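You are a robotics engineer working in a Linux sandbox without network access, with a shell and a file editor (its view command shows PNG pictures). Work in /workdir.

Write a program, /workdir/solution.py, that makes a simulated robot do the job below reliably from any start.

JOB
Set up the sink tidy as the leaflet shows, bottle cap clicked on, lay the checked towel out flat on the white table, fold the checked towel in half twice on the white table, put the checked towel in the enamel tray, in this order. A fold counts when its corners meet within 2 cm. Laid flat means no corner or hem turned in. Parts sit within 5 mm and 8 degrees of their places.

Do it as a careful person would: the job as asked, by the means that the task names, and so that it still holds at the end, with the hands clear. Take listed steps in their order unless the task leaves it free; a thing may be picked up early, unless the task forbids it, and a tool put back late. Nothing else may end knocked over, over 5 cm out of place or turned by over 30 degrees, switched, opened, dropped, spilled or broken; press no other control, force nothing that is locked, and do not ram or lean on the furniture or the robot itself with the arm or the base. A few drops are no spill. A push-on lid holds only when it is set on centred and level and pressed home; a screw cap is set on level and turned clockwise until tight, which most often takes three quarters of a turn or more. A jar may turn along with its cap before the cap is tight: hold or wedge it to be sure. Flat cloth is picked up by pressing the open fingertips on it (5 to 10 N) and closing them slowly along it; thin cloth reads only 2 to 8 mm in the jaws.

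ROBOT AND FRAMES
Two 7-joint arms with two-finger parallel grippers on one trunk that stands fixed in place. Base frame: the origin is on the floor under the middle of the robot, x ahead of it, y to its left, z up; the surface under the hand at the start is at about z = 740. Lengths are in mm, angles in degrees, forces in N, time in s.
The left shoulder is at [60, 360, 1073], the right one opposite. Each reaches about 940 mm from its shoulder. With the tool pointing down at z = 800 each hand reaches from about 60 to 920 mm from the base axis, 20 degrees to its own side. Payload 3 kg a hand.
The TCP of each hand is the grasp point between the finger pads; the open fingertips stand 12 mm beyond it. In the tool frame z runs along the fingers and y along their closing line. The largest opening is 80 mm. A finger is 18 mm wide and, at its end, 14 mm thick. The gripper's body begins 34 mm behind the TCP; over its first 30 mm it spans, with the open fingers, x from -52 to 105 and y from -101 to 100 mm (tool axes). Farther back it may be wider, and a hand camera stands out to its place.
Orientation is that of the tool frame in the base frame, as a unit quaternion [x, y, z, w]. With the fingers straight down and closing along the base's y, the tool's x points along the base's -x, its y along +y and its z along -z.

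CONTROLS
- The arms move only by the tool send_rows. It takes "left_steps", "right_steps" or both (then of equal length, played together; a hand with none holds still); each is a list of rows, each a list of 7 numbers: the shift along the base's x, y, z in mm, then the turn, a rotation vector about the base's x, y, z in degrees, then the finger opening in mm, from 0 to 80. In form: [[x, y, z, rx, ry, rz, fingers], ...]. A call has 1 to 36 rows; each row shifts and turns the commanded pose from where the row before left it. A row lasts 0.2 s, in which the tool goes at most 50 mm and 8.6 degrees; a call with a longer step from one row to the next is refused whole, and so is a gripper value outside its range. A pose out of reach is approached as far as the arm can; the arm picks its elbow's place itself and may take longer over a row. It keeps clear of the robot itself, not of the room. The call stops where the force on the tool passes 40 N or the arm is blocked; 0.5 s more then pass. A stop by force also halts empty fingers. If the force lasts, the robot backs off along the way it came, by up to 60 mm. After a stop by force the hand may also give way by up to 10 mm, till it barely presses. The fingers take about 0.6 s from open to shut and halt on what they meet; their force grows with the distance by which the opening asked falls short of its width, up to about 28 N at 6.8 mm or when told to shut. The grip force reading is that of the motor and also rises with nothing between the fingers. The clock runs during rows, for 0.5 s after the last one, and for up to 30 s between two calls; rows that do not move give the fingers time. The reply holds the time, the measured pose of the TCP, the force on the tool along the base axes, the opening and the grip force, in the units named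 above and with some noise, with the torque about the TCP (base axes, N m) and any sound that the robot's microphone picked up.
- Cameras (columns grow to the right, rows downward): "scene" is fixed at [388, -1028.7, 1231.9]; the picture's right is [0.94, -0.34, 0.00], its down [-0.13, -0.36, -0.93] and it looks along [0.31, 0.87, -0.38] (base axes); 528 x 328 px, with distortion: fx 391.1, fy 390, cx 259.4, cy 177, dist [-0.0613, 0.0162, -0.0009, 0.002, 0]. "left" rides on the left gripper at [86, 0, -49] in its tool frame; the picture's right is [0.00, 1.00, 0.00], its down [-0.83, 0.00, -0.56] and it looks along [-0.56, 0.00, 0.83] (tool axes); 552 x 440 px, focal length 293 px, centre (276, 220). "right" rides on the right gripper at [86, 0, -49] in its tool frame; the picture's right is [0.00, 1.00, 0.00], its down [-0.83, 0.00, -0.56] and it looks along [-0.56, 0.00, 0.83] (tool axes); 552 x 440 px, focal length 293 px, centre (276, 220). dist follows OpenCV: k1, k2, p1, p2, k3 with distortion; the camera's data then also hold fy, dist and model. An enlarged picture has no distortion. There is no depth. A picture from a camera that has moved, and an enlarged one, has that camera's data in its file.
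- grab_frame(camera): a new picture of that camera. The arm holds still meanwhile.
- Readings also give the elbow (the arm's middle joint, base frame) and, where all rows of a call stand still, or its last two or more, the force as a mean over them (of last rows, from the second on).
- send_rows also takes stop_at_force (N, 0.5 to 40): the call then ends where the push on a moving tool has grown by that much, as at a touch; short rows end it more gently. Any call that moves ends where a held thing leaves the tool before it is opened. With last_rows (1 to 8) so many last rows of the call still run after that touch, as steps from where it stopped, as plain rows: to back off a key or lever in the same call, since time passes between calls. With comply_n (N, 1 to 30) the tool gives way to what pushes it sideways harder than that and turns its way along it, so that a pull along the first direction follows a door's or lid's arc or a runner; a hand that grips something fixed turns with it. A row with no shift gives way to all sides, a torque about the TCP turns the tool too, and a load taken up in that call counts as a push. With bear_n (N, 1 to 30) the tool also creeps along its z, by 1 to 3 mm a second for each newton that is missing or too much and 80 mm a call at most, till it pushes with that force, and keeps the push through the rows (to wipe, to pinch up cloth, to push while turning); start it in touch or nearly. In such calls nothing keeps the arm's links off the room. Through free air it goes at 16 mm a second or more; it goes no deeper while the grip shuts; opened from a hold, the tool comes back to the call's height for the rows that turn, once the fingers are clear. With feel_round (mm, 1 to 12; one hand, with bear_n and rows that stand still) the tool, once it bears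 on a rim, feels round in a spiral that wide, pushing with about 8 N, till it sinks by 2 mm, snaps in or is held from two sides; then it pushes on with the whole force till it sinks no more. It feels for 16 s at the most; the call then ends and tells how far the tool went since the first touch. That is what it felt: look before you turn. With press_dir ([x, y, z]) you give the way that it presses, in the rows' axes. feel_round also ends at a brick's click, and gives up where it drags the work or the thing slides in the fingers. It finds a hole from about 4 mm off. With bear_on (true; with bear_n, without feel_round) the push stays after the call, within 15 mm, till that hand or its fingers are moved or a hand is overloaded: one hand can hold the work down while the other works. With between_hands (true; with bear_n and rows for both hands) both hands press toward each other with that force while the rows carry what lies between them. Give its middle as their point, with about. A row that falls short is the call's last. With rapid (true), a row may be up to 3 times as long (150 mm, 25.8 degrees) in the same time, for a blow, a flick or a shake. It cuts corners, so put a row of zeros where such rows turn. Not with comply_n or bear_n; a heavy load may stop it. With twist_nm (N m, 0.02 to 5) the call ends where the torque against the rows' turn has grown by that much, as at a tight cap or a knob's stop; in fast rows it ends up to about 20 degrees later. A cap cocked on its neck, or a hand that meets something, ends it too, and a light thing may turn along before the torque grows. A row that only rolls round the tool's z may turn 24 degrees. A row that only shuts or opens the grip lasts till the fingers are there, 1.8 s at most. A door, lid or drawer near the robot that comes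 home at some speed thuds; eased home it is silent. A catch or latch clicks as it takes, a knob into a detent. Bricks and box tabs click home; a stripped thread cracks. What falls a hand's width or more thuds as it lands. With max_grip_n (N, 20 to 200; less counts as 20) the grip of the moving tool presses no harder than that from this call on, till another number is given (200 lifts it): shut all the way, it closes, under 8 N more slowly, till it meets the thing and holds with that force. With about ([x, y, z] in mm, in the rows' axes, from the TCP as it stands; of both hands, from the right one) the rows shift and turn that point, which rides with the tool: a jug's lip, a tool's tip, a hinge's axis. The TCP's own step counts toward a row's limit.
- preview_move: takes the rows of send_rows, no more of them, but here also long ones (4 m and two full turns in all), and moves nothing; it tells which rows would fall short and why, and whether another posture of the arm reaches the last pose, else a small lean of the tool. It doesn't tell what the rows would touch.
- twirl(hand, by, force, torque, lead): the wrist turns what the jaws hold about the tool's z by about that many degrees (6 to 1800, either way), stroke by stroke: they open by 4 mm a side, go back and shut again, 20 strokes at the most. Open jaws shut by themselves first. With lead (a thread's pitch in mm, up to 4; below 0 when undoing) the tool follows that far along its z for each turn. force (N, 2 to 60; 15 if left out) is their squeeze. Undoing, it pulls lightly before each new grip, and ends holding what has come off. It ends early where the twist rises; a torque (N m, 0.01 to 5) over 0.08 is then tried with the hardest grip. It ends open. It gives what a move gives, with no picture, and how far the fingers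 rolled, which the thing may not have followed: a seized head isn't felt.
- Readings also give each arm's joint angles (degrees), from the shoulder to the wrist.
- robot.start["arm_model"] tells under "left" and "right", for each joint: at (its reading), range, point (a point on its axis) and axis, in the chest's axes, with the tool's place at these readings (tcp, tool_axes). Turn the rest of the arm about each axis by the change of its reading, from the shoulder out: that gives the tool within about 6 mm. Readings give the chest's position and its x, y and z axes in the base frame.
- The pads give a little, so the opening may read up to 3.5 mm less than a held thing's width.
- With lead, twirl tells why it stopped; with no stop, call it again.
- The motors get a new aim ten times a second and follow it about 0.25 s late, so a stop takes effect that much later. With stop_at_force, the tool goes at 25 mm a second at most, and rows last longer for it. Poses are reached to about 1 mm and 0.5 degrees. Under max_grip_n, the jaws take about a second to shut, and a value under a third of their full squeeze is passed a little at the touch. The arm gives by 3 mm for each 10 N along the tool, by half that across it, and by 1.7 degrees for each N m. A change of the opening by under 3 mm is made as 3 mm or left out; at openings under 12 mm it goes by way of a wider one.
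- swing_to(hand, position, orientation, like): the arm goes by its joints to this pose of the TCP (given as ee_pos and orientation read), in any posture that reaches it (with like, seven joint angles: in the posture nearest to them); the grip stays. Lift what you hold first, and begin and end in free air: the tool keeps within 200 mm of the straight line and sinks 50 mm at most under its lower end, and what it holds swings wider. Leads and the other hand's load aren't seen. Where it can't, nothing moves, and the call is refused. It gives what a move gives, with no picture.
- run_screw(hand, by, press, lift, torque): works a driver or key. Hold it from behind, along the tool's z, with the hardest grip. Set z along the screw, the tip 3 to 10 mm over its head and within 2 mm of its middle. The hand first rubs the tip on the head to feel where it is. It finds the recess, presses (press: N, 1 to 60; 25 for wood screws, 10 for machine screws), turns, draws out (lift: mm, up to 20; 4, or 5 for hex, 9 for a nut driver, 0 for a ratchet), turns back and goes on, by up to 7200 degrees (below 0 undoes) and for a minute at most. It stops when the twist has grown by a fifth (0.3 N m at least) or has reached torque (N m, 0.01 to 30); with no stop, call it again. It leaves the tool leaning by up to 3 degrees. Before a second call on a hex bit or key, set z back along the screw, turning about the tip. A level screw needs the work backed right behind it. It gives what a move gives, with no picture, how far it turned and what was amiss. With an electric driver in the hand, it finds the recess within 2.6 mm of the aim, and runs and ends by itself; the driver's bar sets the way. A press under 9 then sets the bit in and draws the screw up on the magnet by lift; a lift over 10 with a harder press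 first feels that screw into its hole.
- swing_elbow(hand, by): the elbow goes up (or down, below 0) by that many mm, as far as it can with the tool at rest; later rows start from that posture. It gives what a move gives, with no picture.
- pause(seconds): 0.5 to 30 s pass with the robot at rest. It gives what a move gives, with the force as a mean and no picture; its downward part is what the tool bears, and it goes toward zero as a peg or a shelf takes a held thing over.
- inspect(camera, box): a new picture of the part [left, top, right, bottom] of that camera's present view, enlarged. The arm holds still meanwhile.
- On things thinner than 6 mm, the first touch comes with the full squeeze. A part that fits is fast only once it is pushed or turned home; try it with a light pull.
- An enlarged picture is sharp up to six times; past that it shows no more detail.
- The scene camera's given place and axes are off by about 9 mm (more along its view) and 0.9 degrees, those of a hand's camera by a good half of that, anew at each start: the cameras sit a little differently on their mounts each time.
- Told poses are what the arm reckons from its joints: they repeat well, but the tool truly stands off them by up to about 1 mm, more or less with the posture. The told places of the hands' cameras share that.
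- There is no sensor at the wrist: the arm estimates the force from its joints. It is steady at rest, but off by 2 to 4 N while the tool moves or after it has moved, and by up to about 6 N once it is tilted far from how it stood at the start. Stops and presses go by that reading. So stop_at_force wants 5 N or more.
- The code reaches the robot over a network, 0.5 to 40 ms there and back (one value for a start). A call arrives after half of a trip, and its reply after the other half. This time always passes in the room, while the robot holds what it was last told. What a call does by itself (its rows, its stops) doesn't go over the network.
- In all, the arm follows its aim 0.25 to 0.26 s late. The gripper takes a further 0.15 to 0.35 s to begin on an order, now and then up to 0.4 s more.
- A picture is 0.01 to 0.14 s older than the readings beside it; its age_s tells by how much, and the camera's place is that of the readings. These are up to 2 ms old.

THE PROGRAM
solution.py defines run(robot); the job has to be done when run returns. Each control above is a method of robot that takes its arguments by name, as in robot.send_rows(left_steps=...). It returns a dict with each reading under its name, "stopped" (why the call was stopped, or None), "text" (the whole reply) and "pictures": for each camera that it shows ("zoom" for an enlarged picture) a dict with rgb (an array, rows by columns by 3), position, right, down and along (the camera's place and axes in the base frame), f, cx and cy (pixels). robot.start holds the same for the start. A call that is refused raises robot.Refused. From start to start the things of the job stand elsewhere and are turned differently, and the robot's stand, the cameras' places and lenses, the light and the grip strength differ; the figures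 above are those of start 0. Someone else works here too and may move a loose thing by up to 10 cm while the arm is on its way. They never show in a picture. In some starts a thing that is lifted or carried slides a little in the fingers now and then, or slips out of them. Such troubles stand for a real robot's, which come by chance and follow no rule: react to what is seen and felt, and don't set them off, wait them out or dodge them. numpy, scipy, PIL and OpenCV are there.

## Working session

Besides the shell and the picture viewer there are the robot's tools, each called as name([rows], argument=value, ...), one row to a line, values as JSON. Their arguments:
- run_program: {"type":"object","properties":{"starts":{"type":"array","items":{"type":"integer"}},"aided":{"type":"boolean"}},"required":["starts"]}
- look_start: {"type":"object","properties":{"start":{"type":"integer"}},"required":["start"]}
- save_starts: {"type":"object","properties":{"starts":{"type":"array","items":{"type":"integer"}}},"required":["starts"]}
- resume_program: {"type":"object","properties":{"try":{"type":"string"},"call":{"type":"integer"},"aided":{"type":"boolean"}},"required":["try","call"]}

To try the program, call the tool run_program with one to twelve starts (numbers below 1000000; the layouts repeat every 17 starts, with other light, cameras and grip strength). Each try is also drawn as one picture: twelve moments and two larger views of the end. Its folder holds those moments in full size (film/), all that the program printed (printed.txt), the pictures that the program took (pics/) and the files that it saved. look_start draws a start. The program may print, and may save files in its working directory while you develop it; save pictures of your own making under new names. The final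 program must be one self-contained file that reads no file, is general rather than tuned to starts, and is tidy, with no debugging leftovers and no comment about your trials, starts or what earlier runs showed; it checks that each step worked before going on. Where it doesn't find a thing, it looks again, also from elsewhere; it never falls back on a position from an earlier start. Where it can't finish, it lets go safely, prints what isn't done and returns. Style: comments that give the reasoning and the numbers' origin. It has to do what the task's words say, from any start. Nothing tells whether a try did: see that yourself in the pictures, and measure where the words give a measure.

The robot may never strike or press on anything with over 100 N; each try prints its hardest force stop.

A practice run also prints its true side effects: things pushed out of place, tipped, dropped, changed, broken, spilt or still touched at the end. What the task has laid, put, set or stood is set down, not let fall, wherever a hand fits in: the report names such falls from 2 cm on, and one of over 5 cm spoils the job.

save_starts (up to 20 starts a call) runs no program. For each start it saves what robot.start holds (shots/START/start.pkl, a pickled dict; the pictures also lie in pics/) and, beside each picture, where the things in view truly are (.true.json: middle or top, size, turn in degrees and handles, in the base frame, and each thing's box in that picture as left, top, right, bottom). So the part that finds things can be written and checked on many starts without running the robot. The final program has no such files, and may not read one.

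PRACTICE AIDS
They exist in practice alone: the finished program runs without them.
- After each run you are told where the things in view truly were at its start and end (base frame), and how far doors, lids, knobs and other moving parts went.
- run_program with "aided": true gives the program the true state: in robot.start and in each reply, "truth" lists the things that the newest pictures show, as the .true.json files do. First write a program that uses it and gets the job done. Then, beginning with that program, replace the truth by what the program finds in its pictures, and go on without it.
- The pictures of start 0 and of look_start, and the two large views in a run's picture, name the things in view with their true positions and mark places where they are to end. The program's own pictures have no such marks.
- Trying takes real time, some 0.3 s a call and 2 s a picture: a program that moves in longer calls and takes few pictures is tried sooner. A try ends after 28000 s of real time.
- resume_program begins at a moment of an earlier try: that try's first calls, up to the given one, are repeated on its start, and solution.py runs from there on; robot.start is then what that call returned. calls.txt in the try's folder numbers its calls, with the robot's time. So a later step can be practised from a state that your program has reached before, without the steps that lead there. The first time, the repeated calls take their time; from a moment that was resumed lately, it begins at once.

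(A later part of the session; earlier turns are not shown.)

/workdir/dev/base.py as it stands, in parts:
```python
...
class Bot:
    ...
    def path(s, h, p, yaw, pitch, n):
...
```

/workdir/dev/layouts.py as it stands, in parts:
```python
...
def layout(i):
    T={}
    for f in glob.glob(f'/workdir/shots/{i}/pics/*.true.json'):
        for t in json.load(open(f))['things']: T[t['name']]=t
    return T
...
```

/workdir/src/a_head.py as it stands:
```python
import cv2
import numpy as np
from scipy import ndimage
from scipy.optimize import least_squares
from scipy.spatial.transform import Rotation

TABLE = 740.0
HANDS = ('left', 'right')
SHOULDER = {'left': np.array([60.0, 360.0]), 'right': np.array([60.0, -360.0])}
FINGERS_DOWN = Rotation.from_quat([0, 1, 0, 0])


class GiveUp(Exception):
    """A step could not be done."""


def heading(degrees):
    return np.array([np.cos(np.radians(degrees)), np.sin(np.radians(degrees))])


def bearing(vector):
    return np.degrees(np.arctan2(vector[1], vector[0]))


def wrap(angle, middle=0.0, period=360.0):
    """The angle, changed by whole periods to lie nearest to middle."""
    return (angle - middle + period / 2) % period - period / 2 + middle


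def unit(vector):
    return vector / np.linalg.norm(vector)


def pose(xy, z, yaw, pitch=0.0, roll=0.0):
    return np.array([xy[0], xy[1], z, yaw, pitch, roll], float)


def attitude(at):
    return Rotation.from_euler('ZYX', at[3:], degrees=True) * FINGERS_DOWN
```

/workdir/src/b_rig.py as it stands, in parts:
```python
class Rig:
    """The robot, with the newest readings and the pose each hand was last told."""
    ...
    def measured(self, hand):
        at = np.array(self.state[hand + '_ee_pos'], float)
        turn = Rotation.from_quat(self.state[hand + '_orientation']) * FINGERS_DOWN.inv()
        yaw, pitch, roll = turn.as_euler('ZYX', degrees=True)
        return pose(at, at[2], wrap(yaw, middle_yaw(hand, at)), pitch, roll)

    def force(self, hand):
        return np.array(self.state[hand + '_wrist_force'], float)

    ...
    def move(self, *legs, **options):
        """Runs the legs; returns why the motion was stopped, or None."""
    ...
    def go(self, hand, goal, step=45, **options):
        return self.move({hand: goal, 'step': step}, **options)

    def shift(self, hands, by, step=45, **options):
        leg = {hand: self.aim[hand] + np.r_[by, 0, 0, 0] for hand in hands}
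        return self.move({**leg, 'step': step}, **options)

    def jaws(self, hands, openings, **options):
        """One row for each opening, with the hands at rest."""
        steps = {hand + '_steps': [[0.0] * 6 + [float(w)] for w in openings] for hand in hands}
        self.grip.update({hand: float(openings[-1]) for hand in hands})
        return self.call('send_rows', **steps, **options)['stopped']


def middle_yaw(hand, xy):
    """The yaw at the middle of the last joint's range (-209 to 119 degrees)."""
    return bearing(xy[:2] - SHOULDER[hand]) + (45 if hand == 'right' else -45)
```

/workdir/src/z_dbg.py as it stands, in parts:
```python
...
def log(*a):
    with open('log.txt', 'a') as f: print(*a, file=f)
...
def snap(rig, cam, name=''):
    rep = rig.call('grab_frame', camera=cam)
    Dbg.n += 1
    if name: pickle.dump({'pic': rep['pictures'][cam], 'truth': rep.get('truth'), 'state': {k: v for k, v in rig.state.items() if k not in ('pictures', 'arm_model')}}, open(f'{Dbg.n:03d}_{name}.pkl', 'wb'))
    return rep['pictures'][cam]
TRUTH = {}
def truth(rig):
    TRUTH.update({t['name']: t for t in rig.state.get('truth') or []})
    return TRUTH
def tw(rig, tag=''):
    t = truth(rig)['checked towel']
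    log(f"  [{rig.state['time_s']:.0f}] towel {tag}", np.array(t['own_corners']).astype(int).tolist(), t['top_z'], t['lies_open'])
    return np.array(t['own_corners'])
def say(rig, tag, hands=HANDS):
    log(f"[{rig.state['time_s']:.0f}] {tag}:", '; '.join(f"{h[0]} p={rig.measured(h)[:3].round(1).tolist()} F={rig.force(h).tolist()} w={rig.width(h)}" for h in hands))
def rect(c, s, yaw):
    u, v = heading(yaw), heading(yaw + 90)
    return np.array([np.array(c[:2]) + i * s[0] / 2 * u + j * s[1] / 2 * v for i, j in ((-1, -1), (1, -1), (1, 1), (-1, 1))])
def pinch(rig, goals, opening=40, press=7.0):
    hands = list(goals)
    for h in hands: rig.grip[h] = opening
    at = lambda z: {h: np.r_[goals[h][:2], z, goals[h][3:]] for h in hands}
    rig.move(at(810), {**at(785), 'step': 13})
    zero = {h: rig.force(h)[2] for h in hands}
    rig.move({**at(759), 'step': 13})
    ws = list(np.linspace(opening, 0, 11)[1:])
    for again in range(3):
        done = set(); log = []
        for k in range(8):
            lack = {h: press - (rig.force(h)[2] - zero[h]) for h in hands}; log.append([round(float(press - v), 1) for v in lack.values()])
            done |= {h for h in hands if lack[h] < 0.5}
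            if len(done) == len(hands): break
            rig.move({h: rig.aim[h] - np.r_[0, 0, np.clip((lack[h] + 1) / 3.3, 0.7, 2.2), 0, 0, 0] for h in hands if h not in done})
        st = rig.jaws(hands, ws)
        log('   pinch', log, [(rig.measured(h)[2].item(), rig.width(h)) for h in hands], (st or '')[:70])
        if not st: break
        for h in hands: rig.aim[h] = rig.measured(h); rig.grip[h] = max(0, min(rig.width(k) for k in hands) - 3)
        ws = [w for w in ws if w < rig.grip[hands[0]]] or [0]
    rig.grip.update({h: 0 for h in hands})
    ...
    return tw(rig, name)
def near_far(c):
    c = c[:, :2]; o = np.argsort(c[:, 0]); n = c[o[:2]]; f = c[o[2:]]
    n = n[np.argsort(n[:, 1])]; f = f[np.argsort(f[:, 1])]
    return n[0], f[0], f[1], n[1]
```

View /workdir/tmp/a.png

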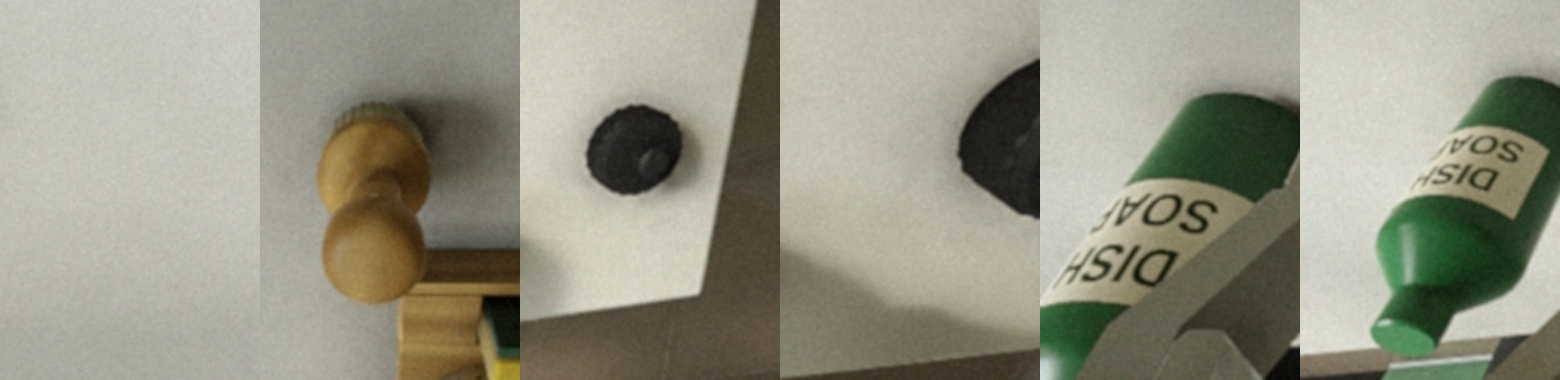

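```bash
cd /workdir; cat > src/d_plan.py <<'E'
# Solids for clearance: round things as (radius, top) stacks, the others as (length, width, top).
STACKS = {'cup': [(27, 66)], 'brush': [(21, 48), (16, 101)], 'bottle': [(27, 88), (19, 96), (12, 114)],
          'cap': [(15, 27)]}
BLOCKS = {'tidy': (156, 110, 32), 'sponge': (84, 23, 58), 'tray': (235, 320, 28)}
LEAFLET_LEAN = 0.5  # mm back for each mm up


def grid(xs, ys, zs):
    return np.array(np.meshgrid(xs, ys, zs)).reshape(3, -1).T


def hand_points(opening):
    """Points on the lower side of the fingers, the body, the camera and the wrist, in the tool frame."""
    half = opening / 2
    ring = np.array([heading(a) for a in range(0, 360, 30)])
    return np.vstack([
        grid([-9, 0, 9], [-half - 14, -half, half, half + 14], [12]),
        grid([-10, 10], [-half - 26, half + 26], [-14]),
        grid(np.linspace(-42, 36, 7), np.linspace(-101, 101, 17), [-34]),
        grid([-52, 36], np.linspace(-104, 104, 9), [-64, -110]),
        grid(np.linspace(48, 105, 6), [-20, 0, 20], [-34, -64]),
        *[np.c_[62 * ring, np.full(len(ring), z)] for z in (-150, -200, -250)]])


def distance_to(name, place, points):
    """Distances of points from a thing, which is taken as solid down to the table."""
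    x, y = ((points[..., :2] - place[:2]) @ np.array([heading(place[3]), heading(place[3] + 90)]).T).T
    x, y, up = x.T, y.T, points[..., 2] - place[2]
    if name == 'leaflet':
        solids = [(np.maximum(np.abs(x) - 210, (LEAFLET_LEAN * up - y) * 0.9), 265)]
    elif name in BLOCKS:
        length, width, top = BLOCKS[name]
        solids = [(np.maximum(np.abs(x) - length / 2, np.abs(y) - width / 2), top)]
    else:
        solids = [(np.hypot(x, y) - radius, top) for radius, top in STACKS[name]]
    return np.min([np.where((side > 0) & (up > top), np.hypot(side, up - top), np.maximum(side, up - top))
                   for side, top in solids], axis=0)


def clearance(poses, points, things):
    """The least distance of tool-frame points from the things, for each of the poses."""
    poses = np.atleast_2d(poses)
    turned = (Rotation.from_euler('ZYX', poses[:, 3:], degrees=True) * FINGERS_DOWN).as_matrix()
    placed = np.einsum('nij,pj->npi', turned, points) + poses[:, None, :3]
    return np.min([distance_to(name, place, placed).min(axis=1) for name, place in things.items()], axis=0)


def reach_left(hand, at):
    """How much farther the arm could stretch: the wrist lies 210 mm behind the TCP and 88 mm to the side,
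    and comes at most 712 mm from the shoulder."""
    axis = attitude(at).apply([0, 0, 1])
    arm = at[:3] - 210 * axis - np.r_[SHOULDER[hand], SHOULDER_HEIGHT]
    along = arm @ axis
    return 712 - np.hypot(along, np.linalg.norm(arm - along * axis) - 88)


def in_reach(hand, at):
    """Also keeps the last joint off its stops, and the wrist from folding back onto the shoulder."""
    folded = reach_left(hand, at) > 590 or (at[4] > 5 and reach_left(hand, at) > 470)
    return reach_left(hand, at) > 8 and not folded and abs(at[3] - middle_yaw(hand, at)) < 150
E
python3 - <<'E'
import re
s=open('/workdir/src/a_head.py').read()
if 'SHOULDER_HEIGHT' not in s: s=s.replace("FINGERS_DOWN =","SHOULDER_HEIGHT = 1073.0\nFINGERS_DOWN =")
open('/workdir/src/a_head.py','w').write(s)
s=open('/workdir/src/z_dbg.py').read()
s=s[:s.index('def pinch(')]+s[s.index('def near_far'):]
open('/workdir/src/z_dbg.py','w').write(s)
E
cat > dev/g1.py <<'E'
NAMES = {'tidy': 'sink tidy', 'sponge': 'dish sponge', 'cup': 'brush cup', 'brush': 'pot brush', 'bottle': 'soap bottle', 'cap': 'bottle cap', 'tray': 'enamel tray', 'leaflet': 'sink tidy leaflet'}
W = {}
def see(rig, hand, tag):
    snap(rig, hand, tag)
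    for k, n in NAMES.items():
        for t in rig.state['truth']:
            if t['name'] != n: continue
            p = np.array([*t['centre'][:2], t['foot_top_z'][0], t['yaw']], float)
            if k == 'leaflet': p[:2] -= 96 * heading(p[3] + 90)
            if k in W and np.linalg.norm(p[:2] - W[k][:2]) > 6 and not tag.startswith(k): log('   MOVED', k, W[k], p, tag)
            if t['tilt'] > 2: log('   TILT', k, t['tilt'], tag)
            W[k] = p
    truth(rig)
SEAT = {'sponge': (0, 36, 6), 'cup': (-39, -16, 6), 'brush': (-39, -16, 10), 'bottle': (39, -16, 6), 'cap': (39, -16, 106)}
GRIP = {'sponge': (54, 45, 36), 'cup': (62, 76, 64), 'brush': (90, 56, 44), 'bottle': (112, 48, 40), 'cap': (16, 54, 44)}
ENTRY = {'sponge': 32, 'cup': 32, 'brush': 72, 'bottle': 32, 'cap': 120}
def seat(name):
    t = W['tidy']; x, y, z = SEAT[name]
    return np.r_[t[:2] + x * heading(t[3]) + y * heading(t[3] + 90), TABLE + z, t[3]]
def others(*names): return {k: v for k, v in W.items() if k not in names}
def plan(name):
    h = 'right'; src, dst = W[name], seat(name); height, wide, narrow = GRIP[name]
    best = (-1e9,)
    for pitch in (0, 15, -12, 30):
        if name == 'cap' and pitch not in (0, 15): continue
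        def options(place, opening, yaws):
            P = np.array([pose(place, place[2] + height, wrap(y, middle_yaw(h, place)), pitch) for y in yaws])
            c = np.minimum(clearance(P, hand_points(opening), others(name)), 25)
            ok = np.array([in_reach(h, p) and in_reach(h, p + [0, 0, 130, 0, 0, 0]) for p in P])
            return P, np.where(ok, c, -999) - np.abs(P[:, 3] - middle_yaw(h, place) + 30) / 60
        yaws = src[3] + np.arange(0, 360, 180 if name == 'sponge' else 10)
        A, a = options(src, wide, yaws); B, b = options(dst, narrow, yaws + dst[3] - src[3])
        if name in ('sponge', 'bottle'): i = j = np.argmax(np.minimum(a, b) + 0.1 * np.maximum(a, b))
        else: i, j = np.argmax(a), np.argmax(b)
        s = min(a[i], b[j]) - abs(pitch) * 0.4
        if s > best[0]: best = (s, A[i], B[j], a[i], b[j])
    log('  plan', name, np.round(best[1]), np.round(best[2]), np.round(best[3:], 1))
    return best[1:3]
def travel(rig, hand, goal, load=None, skip=(), step=45):
    start = rig.aim[hand]; pts = hand_points(max(rig.grip[hand], 40))
    if load is not None: pts = np.vstack([pts, load])
    for z in np.arange(max(start[2], goal[2]), 1125, 15):
        a, b = start.copy(), goal.copy(); a[2] = b[2] = z
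        way = np.linspace(a, b, 14)
        if clearance(way[1:-1], pts, others(*skip)).min() > (6 if load is not None else 20): break
    return rig.move({hand: a, 'step': step}, {hand: b, 'step': step}, {hand: goal, 'step': step})
def orbit(rig, hand, place, z, count, tag, back=0):
    c = []
    for y in middle_yaw(hand, place) + np.arange(-135, 136, 15):
        for pitch in (0, 15, -15, 30):
            p = pose(place[:2] - (back + pitch * 2.5) * heading(y), z, y, pitch)
            if in_reach(hand, p) and clearance(p, hand_points(80), W)[0] > 20: c.append(p); break
    idx = np.unique(np.linspace(0, len(c) - 1, count).round().astype(int))
    if abs(c[-1][3] - rig.aim[hand][3]) < abs(c[0][3] - rig.aim[hand][3]): idx = idx[::-1]
    rig.grip[hand] = 80
    for i in idx: travel(rig, hand, c[i]); see(rig, hand, tag)
def assemble(rig):
    h = 'right'
    orbit(rig, h, W['tidy'], 940, 4, 'tidy_orbit')
    for name in SEAT:
        orbit(rig, h, W[name], 930, 3, name + '_orbit', 50 if name == 'bottle' else 0)
        A, B = plan(name); height, wide, narrow = GRIP[name]
        rig.grip[h] = wide
        travel(rig, h, A + [0, 0, 70, 0, 0, 0]); see(rig, h, name + '_hover')
        if np.linalg.norm(W[name][:2] - A[:2]) > 2:
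            A, B = plan(name); travel(rig, h, A + [0, 0, 70, 0, 0, 0])
        rig.move({h: A + [0, 0, 20, 0, 0, 0], 'step': 25}, {h: A, 'step': 10}); see(rig, h, name + '_open')
        rig.jaws([h], [19 if name == 'sponge' else 0]); say(rig, name + ' gripped', [h]); see(rig, h, name + '_shut')
        r = STACKS[name][0][0] if name in STACKS else 0
        foot = np.array([[*(r * heading(a)), 0] for a in range(0, 360, 30)]) if r else grid([-42, 0, 42], [-12, 12], [0]) @ Rotation.from_euler('z', W[name][3], degrees=True).as_matrix().T
        load = attitude(A).inv().apply(foot - [0, 0, height])
        over = B.copy(); over[2] = TABLE + ENTRY[name] + 9 + height
        travel(rig, h, over, load, (name,), 30); see(rig, h, name + '_over'); say(rig, 'over', [h])
        err = seat(name) - W[name]; log('   error', err[:2].round(1), round(wrap(err[3])), 'z', W[name][2] - rig.aim[h][2] + height)
        if np.abs(err[:2]).max() > 1.2: B[:2] += err[:2]; over[:2] += err[:2]; rig.go(h, over)
        if name == 'cap':
            rig.go(h, B - [0, 0, 12, 0, 0, 0], 2, stop_at_force=8); say(rig, 'touch', [h]); see(rig, h, 'cap_touch'); log(TRUTH['bottle cap'])
            st = rig.shift([h], (0, 0, -14), 1.5, stop_at_force=28); say(rig, 'pressed', [h]); log(rig.state['text'][:600])
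        else:
            rig.go(h, B - [0, 0, 3, 0, 0, 0], 4, stop_at_force=8); say(rig, f'in (want {B[2]})', [h])
        see(rig, h, name + '_in')
        rig.jaws([h], [narrow]); rig.go(h, np.r_[rig.aim[h][:2], 945, rig.aim[h][3:]]); see(rig, h, name + '_done')
        err = seat(name) - W[name]; print(name, err[:3].round(1).tolist(), round(wrap(err[3])), end='; ')
    log(TRUTH['bottle cap']); print()

def pinch(rig, goals, layers=1, opening=40, press=7.0):
    hands = list(goals)
    for h in hands: rig.grip[h] = opening
    at = lambda z: {h: np.r_[goals[h][:2], z, goals[h][3:]] for h in hands}
    rig.move(at(815), {**at(790), 'step': 13})
    zero = {h: rig.force(h)[2] for h in hands}
    rig.move({**at(756 + 3 * layers), 'step': 11})
    done = set(); hist = []
    for k in range(12):
        lack = {h: press - (rig.force(h)[2] - zero[h]) for h in hands}; hist.append([round(float(press - v), 1) for v in lack.values()])
        done |= {h for h in hands if lack[h] < 0.5}
        if len(done) == len(hands): break
        rig.move({h: rig.aim[h] - np.r_[0, 0, np.clip((lack[h] + 1) / 3.3, 0.7, 2.2), 0, 0, 0] for h in hands if h not in done})
    z = {h: rig.aim[h][2] for h in hands}
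    rig.jaws(hands, [0], max_grip_n=20)
    rig.move({**{h: rig.aim[h] + [0, 0, 20, 0, 0, 0] for h in hands}, 'step': 10}, max_grip_n=200)
    log('   pinch', hist, np.round(list(z.values()), 1), [rig.width(h) for h in hands])
    return z if min(rig.width(h) for h in hands) > 0.9 else None
def take(rig, goals, tag, layers=1, inward=None):
    rig.grip.update({h: 60 for h in goals})
    rig.move({h: np.r_[rig.aim[h][:2], max(rig.aim[h][2], 960), rig.aim[h][3:]] for h in goals}, {h: np.r_[goals[h][:2], 960, goals[h][3:]] for h in goals}, goals)
    for k in range(3):
        for h in goals: see(rig, h, tag)
        z = pinch(rig, goals, layers)
        if z: return z
        miss = [h for h in goals if rig.width(h) <= 0.9]
        rig.shift(list(goals), (0, 0, -18), 9); rig.jaws(list(goals), [40])
        for h in miss: goals[h][:2] += 7 * unit(inward - goals[h][:2])
        rig.move(goals)
    raise GiveUp('miss ' + tag)
def let_go(rig, z):
    rig.move({**{h: np.r_[rig.aim[h][:2], z[h] + 1.5, rig.aim[h][3:]] for h in z}, 'step': 4}); say(rig, 'down')
    rig.jaws(list(z), [40]); rig.shift(list(z), (0, 0, 30), 15); rig.shift(list(z), (0, 0, 170))
def overview(rig, x, y, name):
    rig.grip.update(left=80, right=80)
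    rig.move({'left': pose((x + 25, y), 1090, 0, 15), 'right': pose((450, -380), 1060, 45)})
    see(rig, 'left', name)
    return tw(rig, name)
def frame(c):
    nr, fr, fl, nl = near_far(c)
    u = unit(fr + fl - nr - nl); v = np.array([-u[1], u[0]])
    return nr, fr, fl, nl, u, v, bearing(u)
def gaps(c): return [round(float(np.linalg.norm(c[i] - c[j]))) for i, j in ((0, 1), (3, 2), (0, 3), (1, 2), (0, 2), (1, 3))]
def slide(rig, to):
    t = W['tray']; p = t[:2] + 116 * heading(t[3]); h = 'left'; rig.grip[h] = 24
    travel(rig, h, pose(p, 860, t[3] + 90)); see(rig, h, 'tray_hover')
    rig.go(h, pose(p, 766, t[3] + 90), 20)
    rig.jaws([h], [0]); rig.shift([h], (*(to - t[:2]), 0), 22); say(rig, 'slid', [h])
    rig.jaws([h], [24]); rig.shift([h], (0, 0, 200)); see(rig, h, 'tray_slid'); log('   tray', W['tray'], to, t[3])
def towel(rig):
    front = TRUTH['white table']['top'][0] - 365
    left = rect(W['tidy'], (156, 110), W['tidy'][3])[:, 1].max()
    yc = max(left + 355, 100)
    home = W['tray'].copy()
    rig.go('right', pose((450, -380), 1060, 45))
    orbit(rig, 'left', home, 1010, 4, 'tray_orbit')
    need = yc + 290 - rect(home, (235, 320), home[3])[:, 1].min()
    if need > 0: slide(rig, home[:2] + [0, need])
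    c = np.array(TRUTH['checked towel']['corners']).mean(0)
    c = overview(rig, c[0], c[1], 'pleated')
    def two(x, z, half, step, lean=0):
        return {'left': pose((x, yc + half), z, -90, 0, lean), 'right': pose((x, yc - half), z, 90, 0, -lean), 'step': step}
    for k in range(4):
        nr, fr, fl, nl, u, v, a = frame(c)
        G = {'left': pose(fl - 25 * u - 11 * v, 870, a - 90), 'right': pose(fr - 25 * u + 11 * v, 870, a + 90)}
        back = 0
        for h in G:
            while reach_left(h, G[h] - [0, 0, 115, 0, 0, 0]) < 8: G[h][:2] -= 4 * u; back += 4
        z = take(rig, G, 'corner', 1, c[:, :2].mean(0))
        half = max(170, np.linalg.norm(G['left'][:2] - G['right'][:2]) / 2 - 10)
        rig.shift(HANDS, (-20, 0, 50), 20)
        rig.move(two(front + 120, 1080, half, 30), two(front - 15, 1120, half, 25))
        st = rig.move(two(front - 15, 1120, 244, 5), stop_at_force=8); say(rig, 'stretched')
        half = (rig.measured('left')[1] - rig.measured('right')[1]) / 2 - (6 if st else 2)
        rig.move(two(front - 15, 1020, half, 25), two(front + 200, 790, half, 25), two(front + 322, 772, half, 20), two(front + 333, 765, half, 8))
        let_go(rig, z)
        c = overview(rig, front + 185, yc, 'pass'); print('pass', back, TRUTH['checked towel']['lies_open'], TRUTH['checked towel']['top_z'], end='; ')
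        if TRUTH['checked towel']['lies_open'] > 0.965 and c[:, 2].max() < 747: break
    def row(x, y, z, half, step, turn=0):
        d = half * heading(turn)
        return {'left': pose((x + d[0], y + d[1]), z, turn - 180), 'right': pose((x - d[0], y - d[1]), z, turn), 'step': step}
    nr, fr, fl, nl, u, v, a = frame(c)
    G = {'left': pose((fl + fr) / 2 - 14 * u, 870, a - 180), 'right': pose((nl + nr) / 2 + 14 * u, 870, a)}
    half = np.linalg.norm(G['left'][:2] - G['right'][:2]) / 2; m = (G['left'] + G['right'])[:2] / 2
    z = take(rig, G, 'middle1', 1, m); x = front + 185; y0 = yc - 130
    rig.move(row(*m, 830, half, 15, a), row(*m, 1030, half, 20, a), row(x, y0 - 5, 1030, half, 15)); snap(rig, 'scene', 'hang1'); truth(rig); log('   hang', gaps(tw(rig)))
    rig.move(row(x, y0, 1005, half, 12), row(x, y0 + 205, 790, half, 15), row(x, y0 + 245, 766, half, 8))
    let_go(rig, z)
    c = overview(rig, x, y0 + 128, 'fold1'); print('\nFOLD1', gaps(c))
    o = np.argsort(c[:, 0]); n, f = c[o[:2], :2].mean(0), c[o[2:], :2].mean(0)
    u = unit(f - n); v = np.array([-u[1], u[0]]); a = bearing(u); r = (n + f) / 2
    G = {'left': pose(r + 232 * v, 870, a - 90), 'right': pose(r + 16 * v, 870, a + 90)}
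    half = 108; m = r + 124 * v
    z = take(rig, G, 'middle2', 2, m); x = front + 165; y0 = left + 60
    rig.move(row(*m, 830, half, 15, a + 90), row(*m, 960, half, 20, a + 90), row(x, m[1], 960, half, 20), row(x, y0 - 5, 960, half, 15)); snap(rig, 'scene', 'hang2'); truth(rig); log('   hang', gaps(tw(rig)))
    rig.move(row(x, y0, 925, half, 12), row(x, y0 + 125, 795, half, 13), row(x, y0 + 160, 772, half, 8))
    let_go(rig, z)
    c = overview(rig, x, y0 + 86, 'fold2'); print('FOLD2', gaps(c))
    slide(rig, np.array([front + 185, y0 + 175 + 50 + 117 + 160 * abs(np.cos(np.radians(home[3])))]))
    e = c[:, :2].mean(0); sign = 1 if e[0] < x else -1
    G = row(x, e[1] + 142, 870, 110, 45); del G['step']
    z = take(rig, G, 'edge', 4, np.array([x, y0]))
    t = W['tray']; a = t[3] + 90; v = heading(a + 90)
    rig.move(row(x, e[1] + 120, 830, 110, 12), row(x, e[1] + 60, 975, 110, 15), row(*(t[:2] - 90 * v), 975, 110, 15, a)); snap(rig, 'scene', 'hang3'); truth(rig); log('   hang', gaps(tw(rig)))
    rig.move(row(*(t[:2] - 85 * v), 910, 110, 12, a), row(*(t[:2] + 25 * v), 800, 110, 12, a), row(*(t[:2] + 55 * v), 782, 110, 8, a))
    let_go(rig, {h: z[h] + 4 for h in z})
    c = overview(rig, *t[:2], 'loaded'); print('LOADED', gaps(c), TRUTH['checked towel']['top_z'])
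    slide(rig, home[:2]); overview(rig, *home[:2], 'end')
def run(robot):
    rig = Rig(robot); truth(rig)
    try:
        rig.move({'left': pose((540, 380), 1120, 0, 20), 'right': pose((520, -340), 1120, 0, 20)})
        see(rig, 'right', 'survey'); see(rig, 'left', 'survey')
        rig.move({'left': pose((660, 260), 1100, 0, 12), 'right': pose((680, -340), 1100, 0, 12)})
        see(rig, 'right', 'survey'); see(rig, 'left', 'survey')
        rig.go('left', pose((480, 420), 1080, 0))
        assemble(rig)
        towel(rig)
    except GiveUp as e: print('GAVE UP', e)
E
cat > dev/mk.sh <<'E'
#!/bin/bash
cd /workdir; cat src/a_head.py src/b_rig.py src/d_plan.py src/z_dbg.py dev/$1.py > solution.py; python3 -m py_compile solution.py; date
E
dev/mk.sh g1; cat > tmp/t.py <<'E'
import sys; sys.path[:0]=['/workdir','/workdir/dev']
import solution as S, numpy as np
from layouts import layout
S.log=lambda *a:None
for i in range(17):
    T=layout(i); S.W.clear()
    for k,n in S.NAMES.items():
        if n in T:
            t=T[n]; p=np.array([*t['centre'][:2],740,t['yaw']],float)
            if k=='leaflet': p[:2]-=96*S.heading(p[3]+90)
            S.W[k]=p
    out=[]
    for name in S.SEAT:
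        S.log=lambda *a:out.append(f"{name} p{a[2][4]:.0f} {a[4]}")
        S.plan(name); S.W[name]=S.seat(name)
    print(i,'; '.join(out))
E
python3 tmp/t.py
```

```text
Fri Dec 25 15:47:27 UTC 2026
0 sponge p0 [13.  15.2]; cup p0 [25.  23.7]; brush p0 [24.9 16. ]; bottle p0 [24.4 24.2]; cap p0 [15.4  8.5]
1 sponge p15 [ 2.  12.6]; cup p0 [25. 24.]; brush p0 [24.9 16. ]; bottle p0 [24.3 24.4]; cap p0 [23.   8.5]
2 sponge p-12 [ 8.4 13.4]; cup p0 [24.7 23.5]; brush p0 [24.9 16. ]; bottle p0 [24.2 24.2]; cap p0 [25.   8.5]
3 sponge p30 [23.3 10.6]; cup p0 [25.  23.4]; brush p0 [24.9 15.9]; bottle p0 [24.4 24.3]; cap p0 [24.9  8.5]
4 sponge p0 [23.2 14.3]; cup p0 [25.  23.7]; brush p0 [25.  15.9]; bottle p0 [24.8 24.7]; cap p0 [25.   8.5]
5 sponge p0 [-10.1  15.2]; cup p0 [25. 23.]; brush p0 [24.5 16. ]; bottle p0 [24.2 24. ]; cap p0 [24.9  8.5]
6 sponge p0 [   24.5 -1001.3]; cup p0 [24.9 23.3]; brush p0 [25. 16.]; bottle p0 [24.5 24.5]; cap p0 [25.   8.5]
7 sponge p0 [25.  15.2]; cup p0 [25.  23.6]; brush p0 [25.  15.9]; bottle p0 [24.3 24.2]; cap p0 [25.   8.5]
8 sponge p0 [23.8 14.7]; cup p0 [25.  17.2]; brush p0 [25.  15.9]; bottle p-12 [24.9 24.7]; cap p0 [24.9  8.5]
9 sponge p0 [-11.8  15.8]; cup p0 [24.9 22.4]; brush p0 [24.9 16. ]; bottle p0 [24. 24.]; cap p0 [25.   8.5]
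10 sponge p0 [   24.8 -1001.2]; cup p-12 [25.  19.2]; brush p0 [24.9 15.9]; bottle p0 [23.9 23.9]; cap p0 [25.   8.5]
11 sponge p0 [16.  14.3]; cup p0 [25.  23.7]; brush p0 [24.9 16. ]; bottle p0 [23.6 23.7]; cap p0 [16.2  8.5]
12 sponge p0 [-5.4 14.1]; cup p0 [25. 24.]; brush p0 [25. 16.]; bottle p0 [23.9 23.7]; cap p0 [24.9  8.5]
13 sponge p0 [20.1 14.6]; cup p0 [24.9 23.6]; brush p0 [25. 16.]; bottle p0 [23.8 23.7]; cap p0 [24.9  8.5]
14 sponge p0 [24.9 14.3]; cup p0 [23.1 11.4]; brush p0 [25. 16.]; bottle p0 [23.7 23.8]; cap p0 [24.3  8.5]
15 sponge p-12 [12.8 13.3]; cup p0 [24.9 23.9]; brush p0 [25.  15.9]; bottle p0 [24.9 24.9]; cap p0 [25.   8.5]
16 sponge p0 [14.8 14.9]; cup p0 [24.9 20.1]; brush p0 [25.  15.9]; bottle p0 [24.3 24.3]; cap p0 [25.   8.5]
```

```bash
cd /workdir; python3 - <<'E'
s=open('dev/g1.py').read()
a=s.index('def plan(name)'); b=s.index('def travel(')
s=s[:a]+'''def plan(name):
    h = 'right'; src, dst = W[name], seat(name); height, wide, narrow = GRIP[name]
    flat = name == 'sponge'
    def best(place, opening, yaws, rolls, pitch, along):
        xy = place[:2] + along * heading(place[3]); mid = middle_yaw(h, xy)
        P = np.array([pose(xy, place[2] + height, wrap(place[3] + y, mid), pitch, r) for y in yaws for r in rolls])
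        c = np.minimum(clearance(P, hand_points(opening), others(name)), 16)
        ok = np.array([in_reach(h, p) and in_reach(h, p + [0, 0, 130, 0, 0, 0]) for p in P])
        off = np.abs(P[:, 3] - mid)
        s = np.where(ok, c, -999) - np.abs(P[:, 3] - mid + 30) / 60 - np.maximum(off - 145, 0) / 3 - np.abs(P[:, 5]) / 4
        if flat: s -= np.abs(wrap(P[:, 3] - place[3], 0, 180)) / 5
        return s.max(), P[s.argmax()], c[s.argmax()]
    plans = []
    around = np.arange(0, 360, 10)
    for pitch in (0, 15, -12, 30):
        for along in (0, -22, 22) if flat else (0,):
            for yaw in (0, 180) if flat else around if name == 'bottle' else (None,):
                if yaw is None: a, b = best(src, wide, around, [0], pitch, 0), best(dst, narrow, around, [0], pitch, 0)
                else:
                    a = best(src, wide, yaw + np.array([0, -10, 10, -20, 20] if flat else [0]), (0, -9, 9, -18, 18) if flat else [0], pitch, along)
                    b = best(dst, narrow, [yaw], [0], pitch, along)
                plans.append((min(a[0], b[0]) + 0.2 * max(a[0], b[0]) - abs(pitch) * 0.2 - abs(along) / 8, a[1], b[1], a[2], b[2], along))
    best = max(plans, key=lambda p: p[0])
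    log('  plan', name, np.round(best[1]), np.round(best[2]), np.round(best[3:], 1))
    return best[1:3]
'''+s[b:]
s=s.replace("""        load = attitude(A).inv().apply(foot - [0, 0, height])
""","""        load = attitude(B).inv().apply(foot + np.r_[seat(name)[:2] - B[:2], -height])
        if A[5]: rig.go(h, A + [0, 0, 25, 0, 0, 0], 15)
""").replace("Rotation.from_euler('z', W[name][3], degrees","Rotation.from_euler('z', W['tidy'][3], degrees")
open('dev/g1.py','w').write(s)
s=open('src/d_plan.py').read().replace("< 150","< 160"); open('src/d_plan.py','w').write(s)
s=open('tmp/t.py').read().replace('f"{name} p{a[2][4]:.0f} {a[4]}"','f"{name} p{a[2][4]:.0f} r{a[2][5]:.0f} y{a[2][3]:.0f}>{a[3][3]:.0f} {a[4]}" if a[4][:2].min()<16 and name not in ("cap",) or a[2][4] else ""'); open('tmp/t.py','w').write(s)
E
dev/mk.sh g1; time python3 tmp/t.py
```

```text
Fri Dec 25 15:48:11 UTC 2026
0 sponge p0 r0 y134>-26 [15. 16.  0.]; ; ; ; 
1 ; ; ; ; 
2 ; ; ; ; 
3 sponge p-12 r0 y-50>0 [16.  14.4 22. ]; ; ; ; 
4 ; ; ; ; 
5 ; ; ; ; 
6 ; ; ; ; 
7 ; ; ; ; 
8 ; ; ; bottle p-12 r0 y2>15 [16. 16.  0.]; 
9 sponge p15 r0 y-68>202 [ 16.   14.1 -22. ]; ; ; ; 
10 ; cup p-12 r0 y28>-35 [16. 16.  0.]; ; ; 
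11 ; ; ; ; 
12 ; ; ; ; 
13 ; ; ; ; 
14 ; cup p0 r0 y7>18 [16.  11.6  0. ]; ; ; 
15 ; ; ; ; 
16 sponge p0 r0 y110>-47 [15.9 16.   0. ]; ; ; ; 
real	0m7.318s
user	0m7.439s
sys	0m0.076s
```

run_program(starts=[0,2,5,10,13,14], aided=true)

```text
start 0: the program ran to its end; ended at 448 s after 301 calls; force stops 3, the hardest at 40 N; side effects: none; picture: runs/017_start0/film.png
truly, at the start (base frame, mm): sink tidy middle [501.0, -283.0, 756.0], turned 154.0 degrees; dish sponge middle [700.0, -323.0, 769.0], turned -46.0 degrees; brush cup middle [405.0, -141.0, 773.0], turned -103.0 degrees; pot brush middle [437.0, -440.0, 790.0], turned 97.0 degrees; soap bottle middle [525.0, -425.0, 797.0], turned -146.0 degrees; bottle cap middle [484.0, -151.0, 753.0], turned 22.0 degrees; checked towel middle [543.0, 118.0, 753.0], its own corners [[408.0, -19.0, 741.0], [729.0, 38.0, 741.0], [683.0, 244.0, 741.0], [356.0, 197.0, 741.0]], 39% lying open; white table top [675.0, 70.0, 740.0], turned 90.0 degrees; towel tray top [580.0, 492.0, 744.0], turned -73.0 degrees; sink tidy leaflet middle [865.0, -258.0, 873.0], turned -86.0 degrees; enamel tray middle [580.0, 492.0, 754.0], turned -73.0 degrees
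truly, at the end (base frame, mm): sink tidy middle [501.0, -283.0, 756.0], turned 154.0 degrees; dish sponge middle [486.0, -315.0, 775.0], turned 154.0 degrees; brush cup middle [543.0, -286.0, 779.0], turned -126.0 degrees; pot brush middle [543.0, -286.0, 800.0], turned 114.0 degrees; soap bottle middle [472.0, -252.0, 803.0], turned 156.0 degrees; bottle cap middle [472.0, -252.0, 860.0], turned 139.0 degrees; checked towel middle [520.0, -36.0, 750.0], its own corners [[357.0, -121.0, 741.0], [348.0, -132.0, 742.0], [659.0, 52.0, 741.0], [471.0, 61.0, 771.0]], 30% lying open; white table top [675.0, 70.0, 740.0], turned 90.0 degrees; towel tray top [498.0, 246.0, 744.0], turned -71.0 degrees; enamel tray middle [498.0, 246.0, 754.0], turned -71.0 degrees; sink tidy leaflet middle [865.0, -258.0, 873.0], turned -86.0 degrees
sponge [0.2, -0.4, 0.0] 0; cup [0.1, 0.3, 0.0] -80; brush [0.1, 0.3, 0.0] 40; bottle [-0.0, -0.5, 0.0] 0; cap [1.0, 0.5, -1.0] 15; 
pass 0 0.97 758.0; 
FOLD1 [350, 351, 16, 13, 363, 338]
FOLD2 [14, 191, 217, 361, 348, 231]
GAVE UP miss edge

start 2: the program ran to its end; ended at 448 s after 304 calls; force stops 1, the hardest at 40 N; side effects: none; picture: runs/017_start2/film.png
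truly, at the start (base frame, mm): sink tidy middle [609.0, -203.0, 756.0], turned 89.0 degrees; dish sponge middle [761.0, -268.0, 769.0], turned 138.0 degrees; brush cup middle [544.0, -384.0, 773.0], turned -134.0 degrees; pot brush middle [626.0, -448.0, 790.0], turned -7.0 degrees; soap bottle middle [770.0, -157.0, 797.0], turned -179.0 degrees; bottle cap middle [458.0, -405.0, 753.0], turned -19.0 degrees; checked towel middle [654.0, 69.0, 753.0], its own corners [[467.0, 23.0, 741.0], [771.0, -95.0, 741.0], [839.0, 110.0, 742.0], [535.0, 234.0, 741.0]], 40% lying open; white table top [775.0, 70.0, 740.0], turned 90.0 degrees; towel tray top [747.0, 500.0, 744.0], turned -79.0 degrees
truly, at the end (base frame, mm): sink tidy middle [609.0, -203.0, 756.0], turned 89.0 degrees; dish sponge middle [573.0, -203.0, 775.0], turned 89.0 degrees; brush cup middle [626.0, -242.0, 779.0], turned -121.0 degrees; pot brush middle [624.0, -243.0, 800.0], turned 18.0 degrees; soap bottle middle [627.0, -165.0, 803.0], turned 89.0 degrees; bottle cap middle [627.0, -165.0, 860.0], turned 9.0 degrees; checked towel middle [658.0, 234.0, 743.0], its own corners [[517.0, -10.0, 741.0], [654.0, -37.0, 743.0], [602.0, 466.0, 741.0], [555.0, 494.0, 741.0]], 62% lying open; white table top [775.0, 70.0, 740.0], turned 90.0 degrees
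sponge [1.0, 0.6, 0.0] 0; cup [-0.7, 0.7, 0.0] -150; brush [0.3, 0.7, 0.0] 71; bottle [-0.3, 0.7, 0.0] 0; cap [-1.3, 0.7, -1.0] 80; 
pass 12 0.97 762.0; pass 0 0.91 759.0; pass 12 0.83 766.0; pass 0 0.62 766.0; GAVE UP miss middle1

start 5: the program ran to its end; ended at 428 s after 263 calls; force stops 3, the hardest at 40 N; side effects: none; picture: runs/017_start5/film.png
truly, at the start (base frame, mm): sink tidy middle [578.0, -408.0, 756.0], turned -125.0 degrees; dish sponge middle [714.0, -125.0, 769.0], turned -78.0 degrees; brush cup middle [398.0, -261.0, 773.0], turned -160.0 degrees; pot brush middle [499.0, -164.0, 790.0], turned -48.0 degrees; soap bottle middle [594.0, -224.0, 797.0], turned 150.0 degrees; bottle cap middle [346.0, -396.0, 753.0], turned 93.0 degrees; checked towel middle [568.0, 117.0, 753.0], its own corners [[387.0, 52.0, 741.0], [702.0, -34.0, 741.0], [747.0, 177.0, 747.0], [433.0, 268.0, 741.0]], 39% lying open; white table top [675.0, 70.0, 740.0], turned 90.0 degrees; towel tray top [567.0, 452.0, 744.0], turned -97.0 degrees; enamel tray middle [567.0, 452.0, 754.0], turned -97.0 degrees; sink tidy leaflet middle [869.0, -265.0, 873.0], turned -87.0 degrees
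truly, at the end (base frame, mm): sink tidy middle [578.0, -408.0, 756.0], turned -125.0 degrees; dish sponge middle [607.0, -427.0, 775.0], turned -125.0 degrees; brush cup middle [587.0, -366.0, 779.0], turned 145.0 degrees; pot brush middle [588.0, -367.0, 800.0], turned -45.0 degrees; soap bottle middle [543.0, -431.0, 803.0], turned -124.0 degrees; bottle cap middle [346.0, -396.0, 753.0], turned 93.0 degrees; checked towel middle [523.0, -164.0, 751.0], its own corners [[313.0, -207.0, 741.0], [337.0, -227.0, 742.0], [620.0, -183.0, 741.0], [625.0, -54.0, 747.0]], 30% lying open; white table top [675.0, 70.0, 740.0], turned 90.0 degrees; towel tray top [568.0, 454.0, 744.0], turned -88.0 degrees; enamel tray middle [568.0, 454.0, 754.0], turned -88.0 degrees
sponge [0.5, -1.6, 0.0] 0; cup [0.3, -0.9, 0.0] 90; brush [-0.7, 0.1, 0.0] -80; bottle [-0.5, 0.2, 0.0] -1; cap [196.5, -34.8, 106.0] 142; 
pass 0 0.98 757.0; 
FOLD1 [351, 349, 18, 21, 367, 333]
FOLD2 [31, 129, 348, 286, 308, 336]
LOADED [31, 129, 348, 286, 308, 336] 793.0

start 10: the program ran to its end; ended at 260 s after 199 calls; force stops 0; side effects: none; picture: runs/017_start10/film.png
truly, at the start (base frame, mm): sink tidy middle [581.0, -275.0, 756.0], turned 75.0 degrees; dish sponge middle [733.0, -298.0, 769.0], turned -147.0 degrees; brush cup middle [833.0, -188.0, 773.0], turned 158.0 degrees; pot brush middle [667.0, -513.0, 790.0], turned 166.0 degrees; soap bottle middle [564.0, -446.0, 797.0], turned -83.0 degrees; bottle cap middle [598.0, -522.0, 753.0], turned 57.0 degrees; checked towel middle [678.0, 27.0, 753.0], its own corners [[527.0, -92.0, 741.0], [852.0, -75.0, 741.0], [831.0, 138.0, 742.0], [501.0, 128.0, 741.0]], 40% lying open; white table top [825.0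, 20.0, 740.0], turned 90.0 degrees; towel tray top [690.0, 390.0, 744.0], turned -78.0 degrees; enamel tray middle [690.0, 390.0, 754.0], turned -78.0 degrees
truly, at the end (base frame, mm): sink tidy middle [581.0, -275.0, 756.0], turned 75.0 degrees; dish sponge middle [547.0, -265.0, 775.0], turned 75.0 degrees; brush cup middle [587.0, -316.0, 779.0], turned 96.0 degrees; pot brush middle [587.0, -317.0, 800.0], turned -175.0 degrees; soap bottle middle [608.0, -241.0, 803.0], turned 74.0 degrees; bottle cap middle [608.0, -241.0, 860.0], turned 85.0 degrees; checked towel middle [678.0, 27.0, 753.0], its own corners [[527.0, -92.0, 741.0], [852.0, -75.0, 741.0], [831.0, 138.0, 742.0], [501.0, 128.0, 741.0]], 40% lying open; white table top [825.0, 20.0, 740.0], turned 90.0 degrees; towel tray top [690.0, 609.0, 744.0], turned -78.0 degrees; sink tidy leaflet middle [1070.0, -190.0, 873.0], turned -93.0 degrees
sponge [-0.8, -0.7, 0.0] 0; cup [0.4, -0.8, 0.0] -21; brush [-0.6, 0.2, 0.0] -110; bottle [-0.5, -0.5, 0.0] 1; cap [-1.5, -0.5, -1.0] -10; 
GAVE UP miss corner

start 13: the program ran to its end; ended at 292 s after 221 calls; force stops 0; side effects: red towel on the floor; picture: runs/017_start13/film.png
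truly, at the start (base frame, mm): sink tidy middle [422.0, -391.0, 756.0], turned -86.0 degrees; dish sponge middle [534.0, -273.0, 769.0], turned -12.0 degrees; brush cup middle [565.0, -406.0, 773.0], turned 86.0 degrees; pot brush middle [330.0, -244.0, 790.0], turned -163.0 degrees; soap bottle middle [418.0, -130.0, 797.0], turned 108.0 degrees; bottle cap middle [294.0, -412.0, 753.0], turned -124.0 degrees; checked towel middle [533.0, 79.0, 753.0], its own corners [[353.0, 10.0, 741.0], [668.0, -71.0, 741.0], [711.0, 141.0, 742.0], [395.0, 227.0, 741.0]], 39% lying open; white table top [625.0, 70.0, 740.0], turned 90.0 degrees; towel tray top [564.0, 404.0, 744.0], turned -69.0 degrees; enamel tray middle [564.0, 404.0, 754.0], turned -69.0 degrees; sink tidy leaflet middle [820.0, -266.0, 873.0], turned -98.0 degrees
truly, at the end (base frame, mm): sink tidy middle [422.0, -391.0, 756.0], turned -86.0 degrees; checked towel middle [262.0, 174.0, 16.0], its own corners [[273.0, -73.0, 1.0], [294.0, 48.0, 32.0], [249.0, 442.0, 19.0], [338.0, 313.0, 6.0]], 29% lying open; white table top [625.0, 70.0, 740.0], turned 90.0 degrees; towel tray top [564.0, 558.0, 744.0], turned -69.0 degrees; enamel tray middle [564.0, 558.0, 754.0], turned -69.0 degrees
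sponge [-0.1, 0.5, 0.0] 0; cup [0.3, 0.8, 0.0] -170; brush [0.3, -0.2, 0.0] 100; bottle [0.8, -0.0, 0.0] 0; cap [114.8, -19.0, 106.0] 38; 
pass 0 0.29 58.0; GAVE UP miss corner

start 14: the program ran to its end; ended at 441 s after 318 calls; force stops 0; side effects: none; picture: runs/017_start14/film.png
truly, at the start (base frame, mm): sink tidy middle [651.0, -427.0, 756.0], turned 88.0 degrees; dish sponge middle [656.0, -252.0, 769.0], turned -161.0 degrees; brush cup middle [525.0, -396.0, 773.0], turned -123.0 degrees; pot brush middle [445.0, -340.0, 790.0], turned 96.0 degrees; soap bottle middle [630.0, -565.0, 797.0], turned -135.0 degrees; bottle cap middle [550.0, -255.0, 753.0], turned -83.0 degrees; checked towel middle [630.0, 1.0, 753.0], its own corners [[511.0, -150.0, 741.0], [823.0, -58.0, 741.0], [753.0, 145.0, 742.0], [435.0, 59.0, 741.0]], 40% lying open; white table top [725.0, -30.0, 740.0], turned 90.0 degrees; towel tray top [629.0, 381.0, 744.0], turned -83.0 degrees
truly, at the end (base frame, mm): sink tidy middle [651.0, -427.0, 756.0], turned 88.0 degrees; dish sponge middle [616.0, -426.0, 775.0], turned 88.0 degrees; brush cup middle [666.0, -467.0, 779.0], turned -112.0 degrees; pot brush middle [666.0, -467.0, 800.0], turned 88.0 degrees; soap bottle middle [670.0, -389.0, 803.0], turned 89.0 degrees; bottle cap middle [670.0, -389.0, 860.0], turned -90.0 degrees; checked towel middle [589.0, 109.0, 742.0], its own corners [[467.0, -160.0, 742.0], [593.0, -139.0, 762.0], [602.0, 365.0, 743.0], [439.0, 351.0, 741.0]], 70% lying open; white table top [725.0, -30.0, 740.0], turned 90.0 degrees; enamel tray middle [629.0, 527.0, 754.0], turned -83.0 degrees
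sponge [-1.0, 0.3, 0.0] 0; cup [-0.4, 0.5, 0.0] -160; brush [0.6, 0.5, 0.0] 0; bottle [0.4, 0.4, 0.0] -1; cap [-1.6, 0.4, -1.0] 178; 
pass 16 0.82 765.0; pass 0 0.68 769.0; pass 0 0.67 758.0; pass 0 0.7 762.0; GAVE UP miss middle1
```

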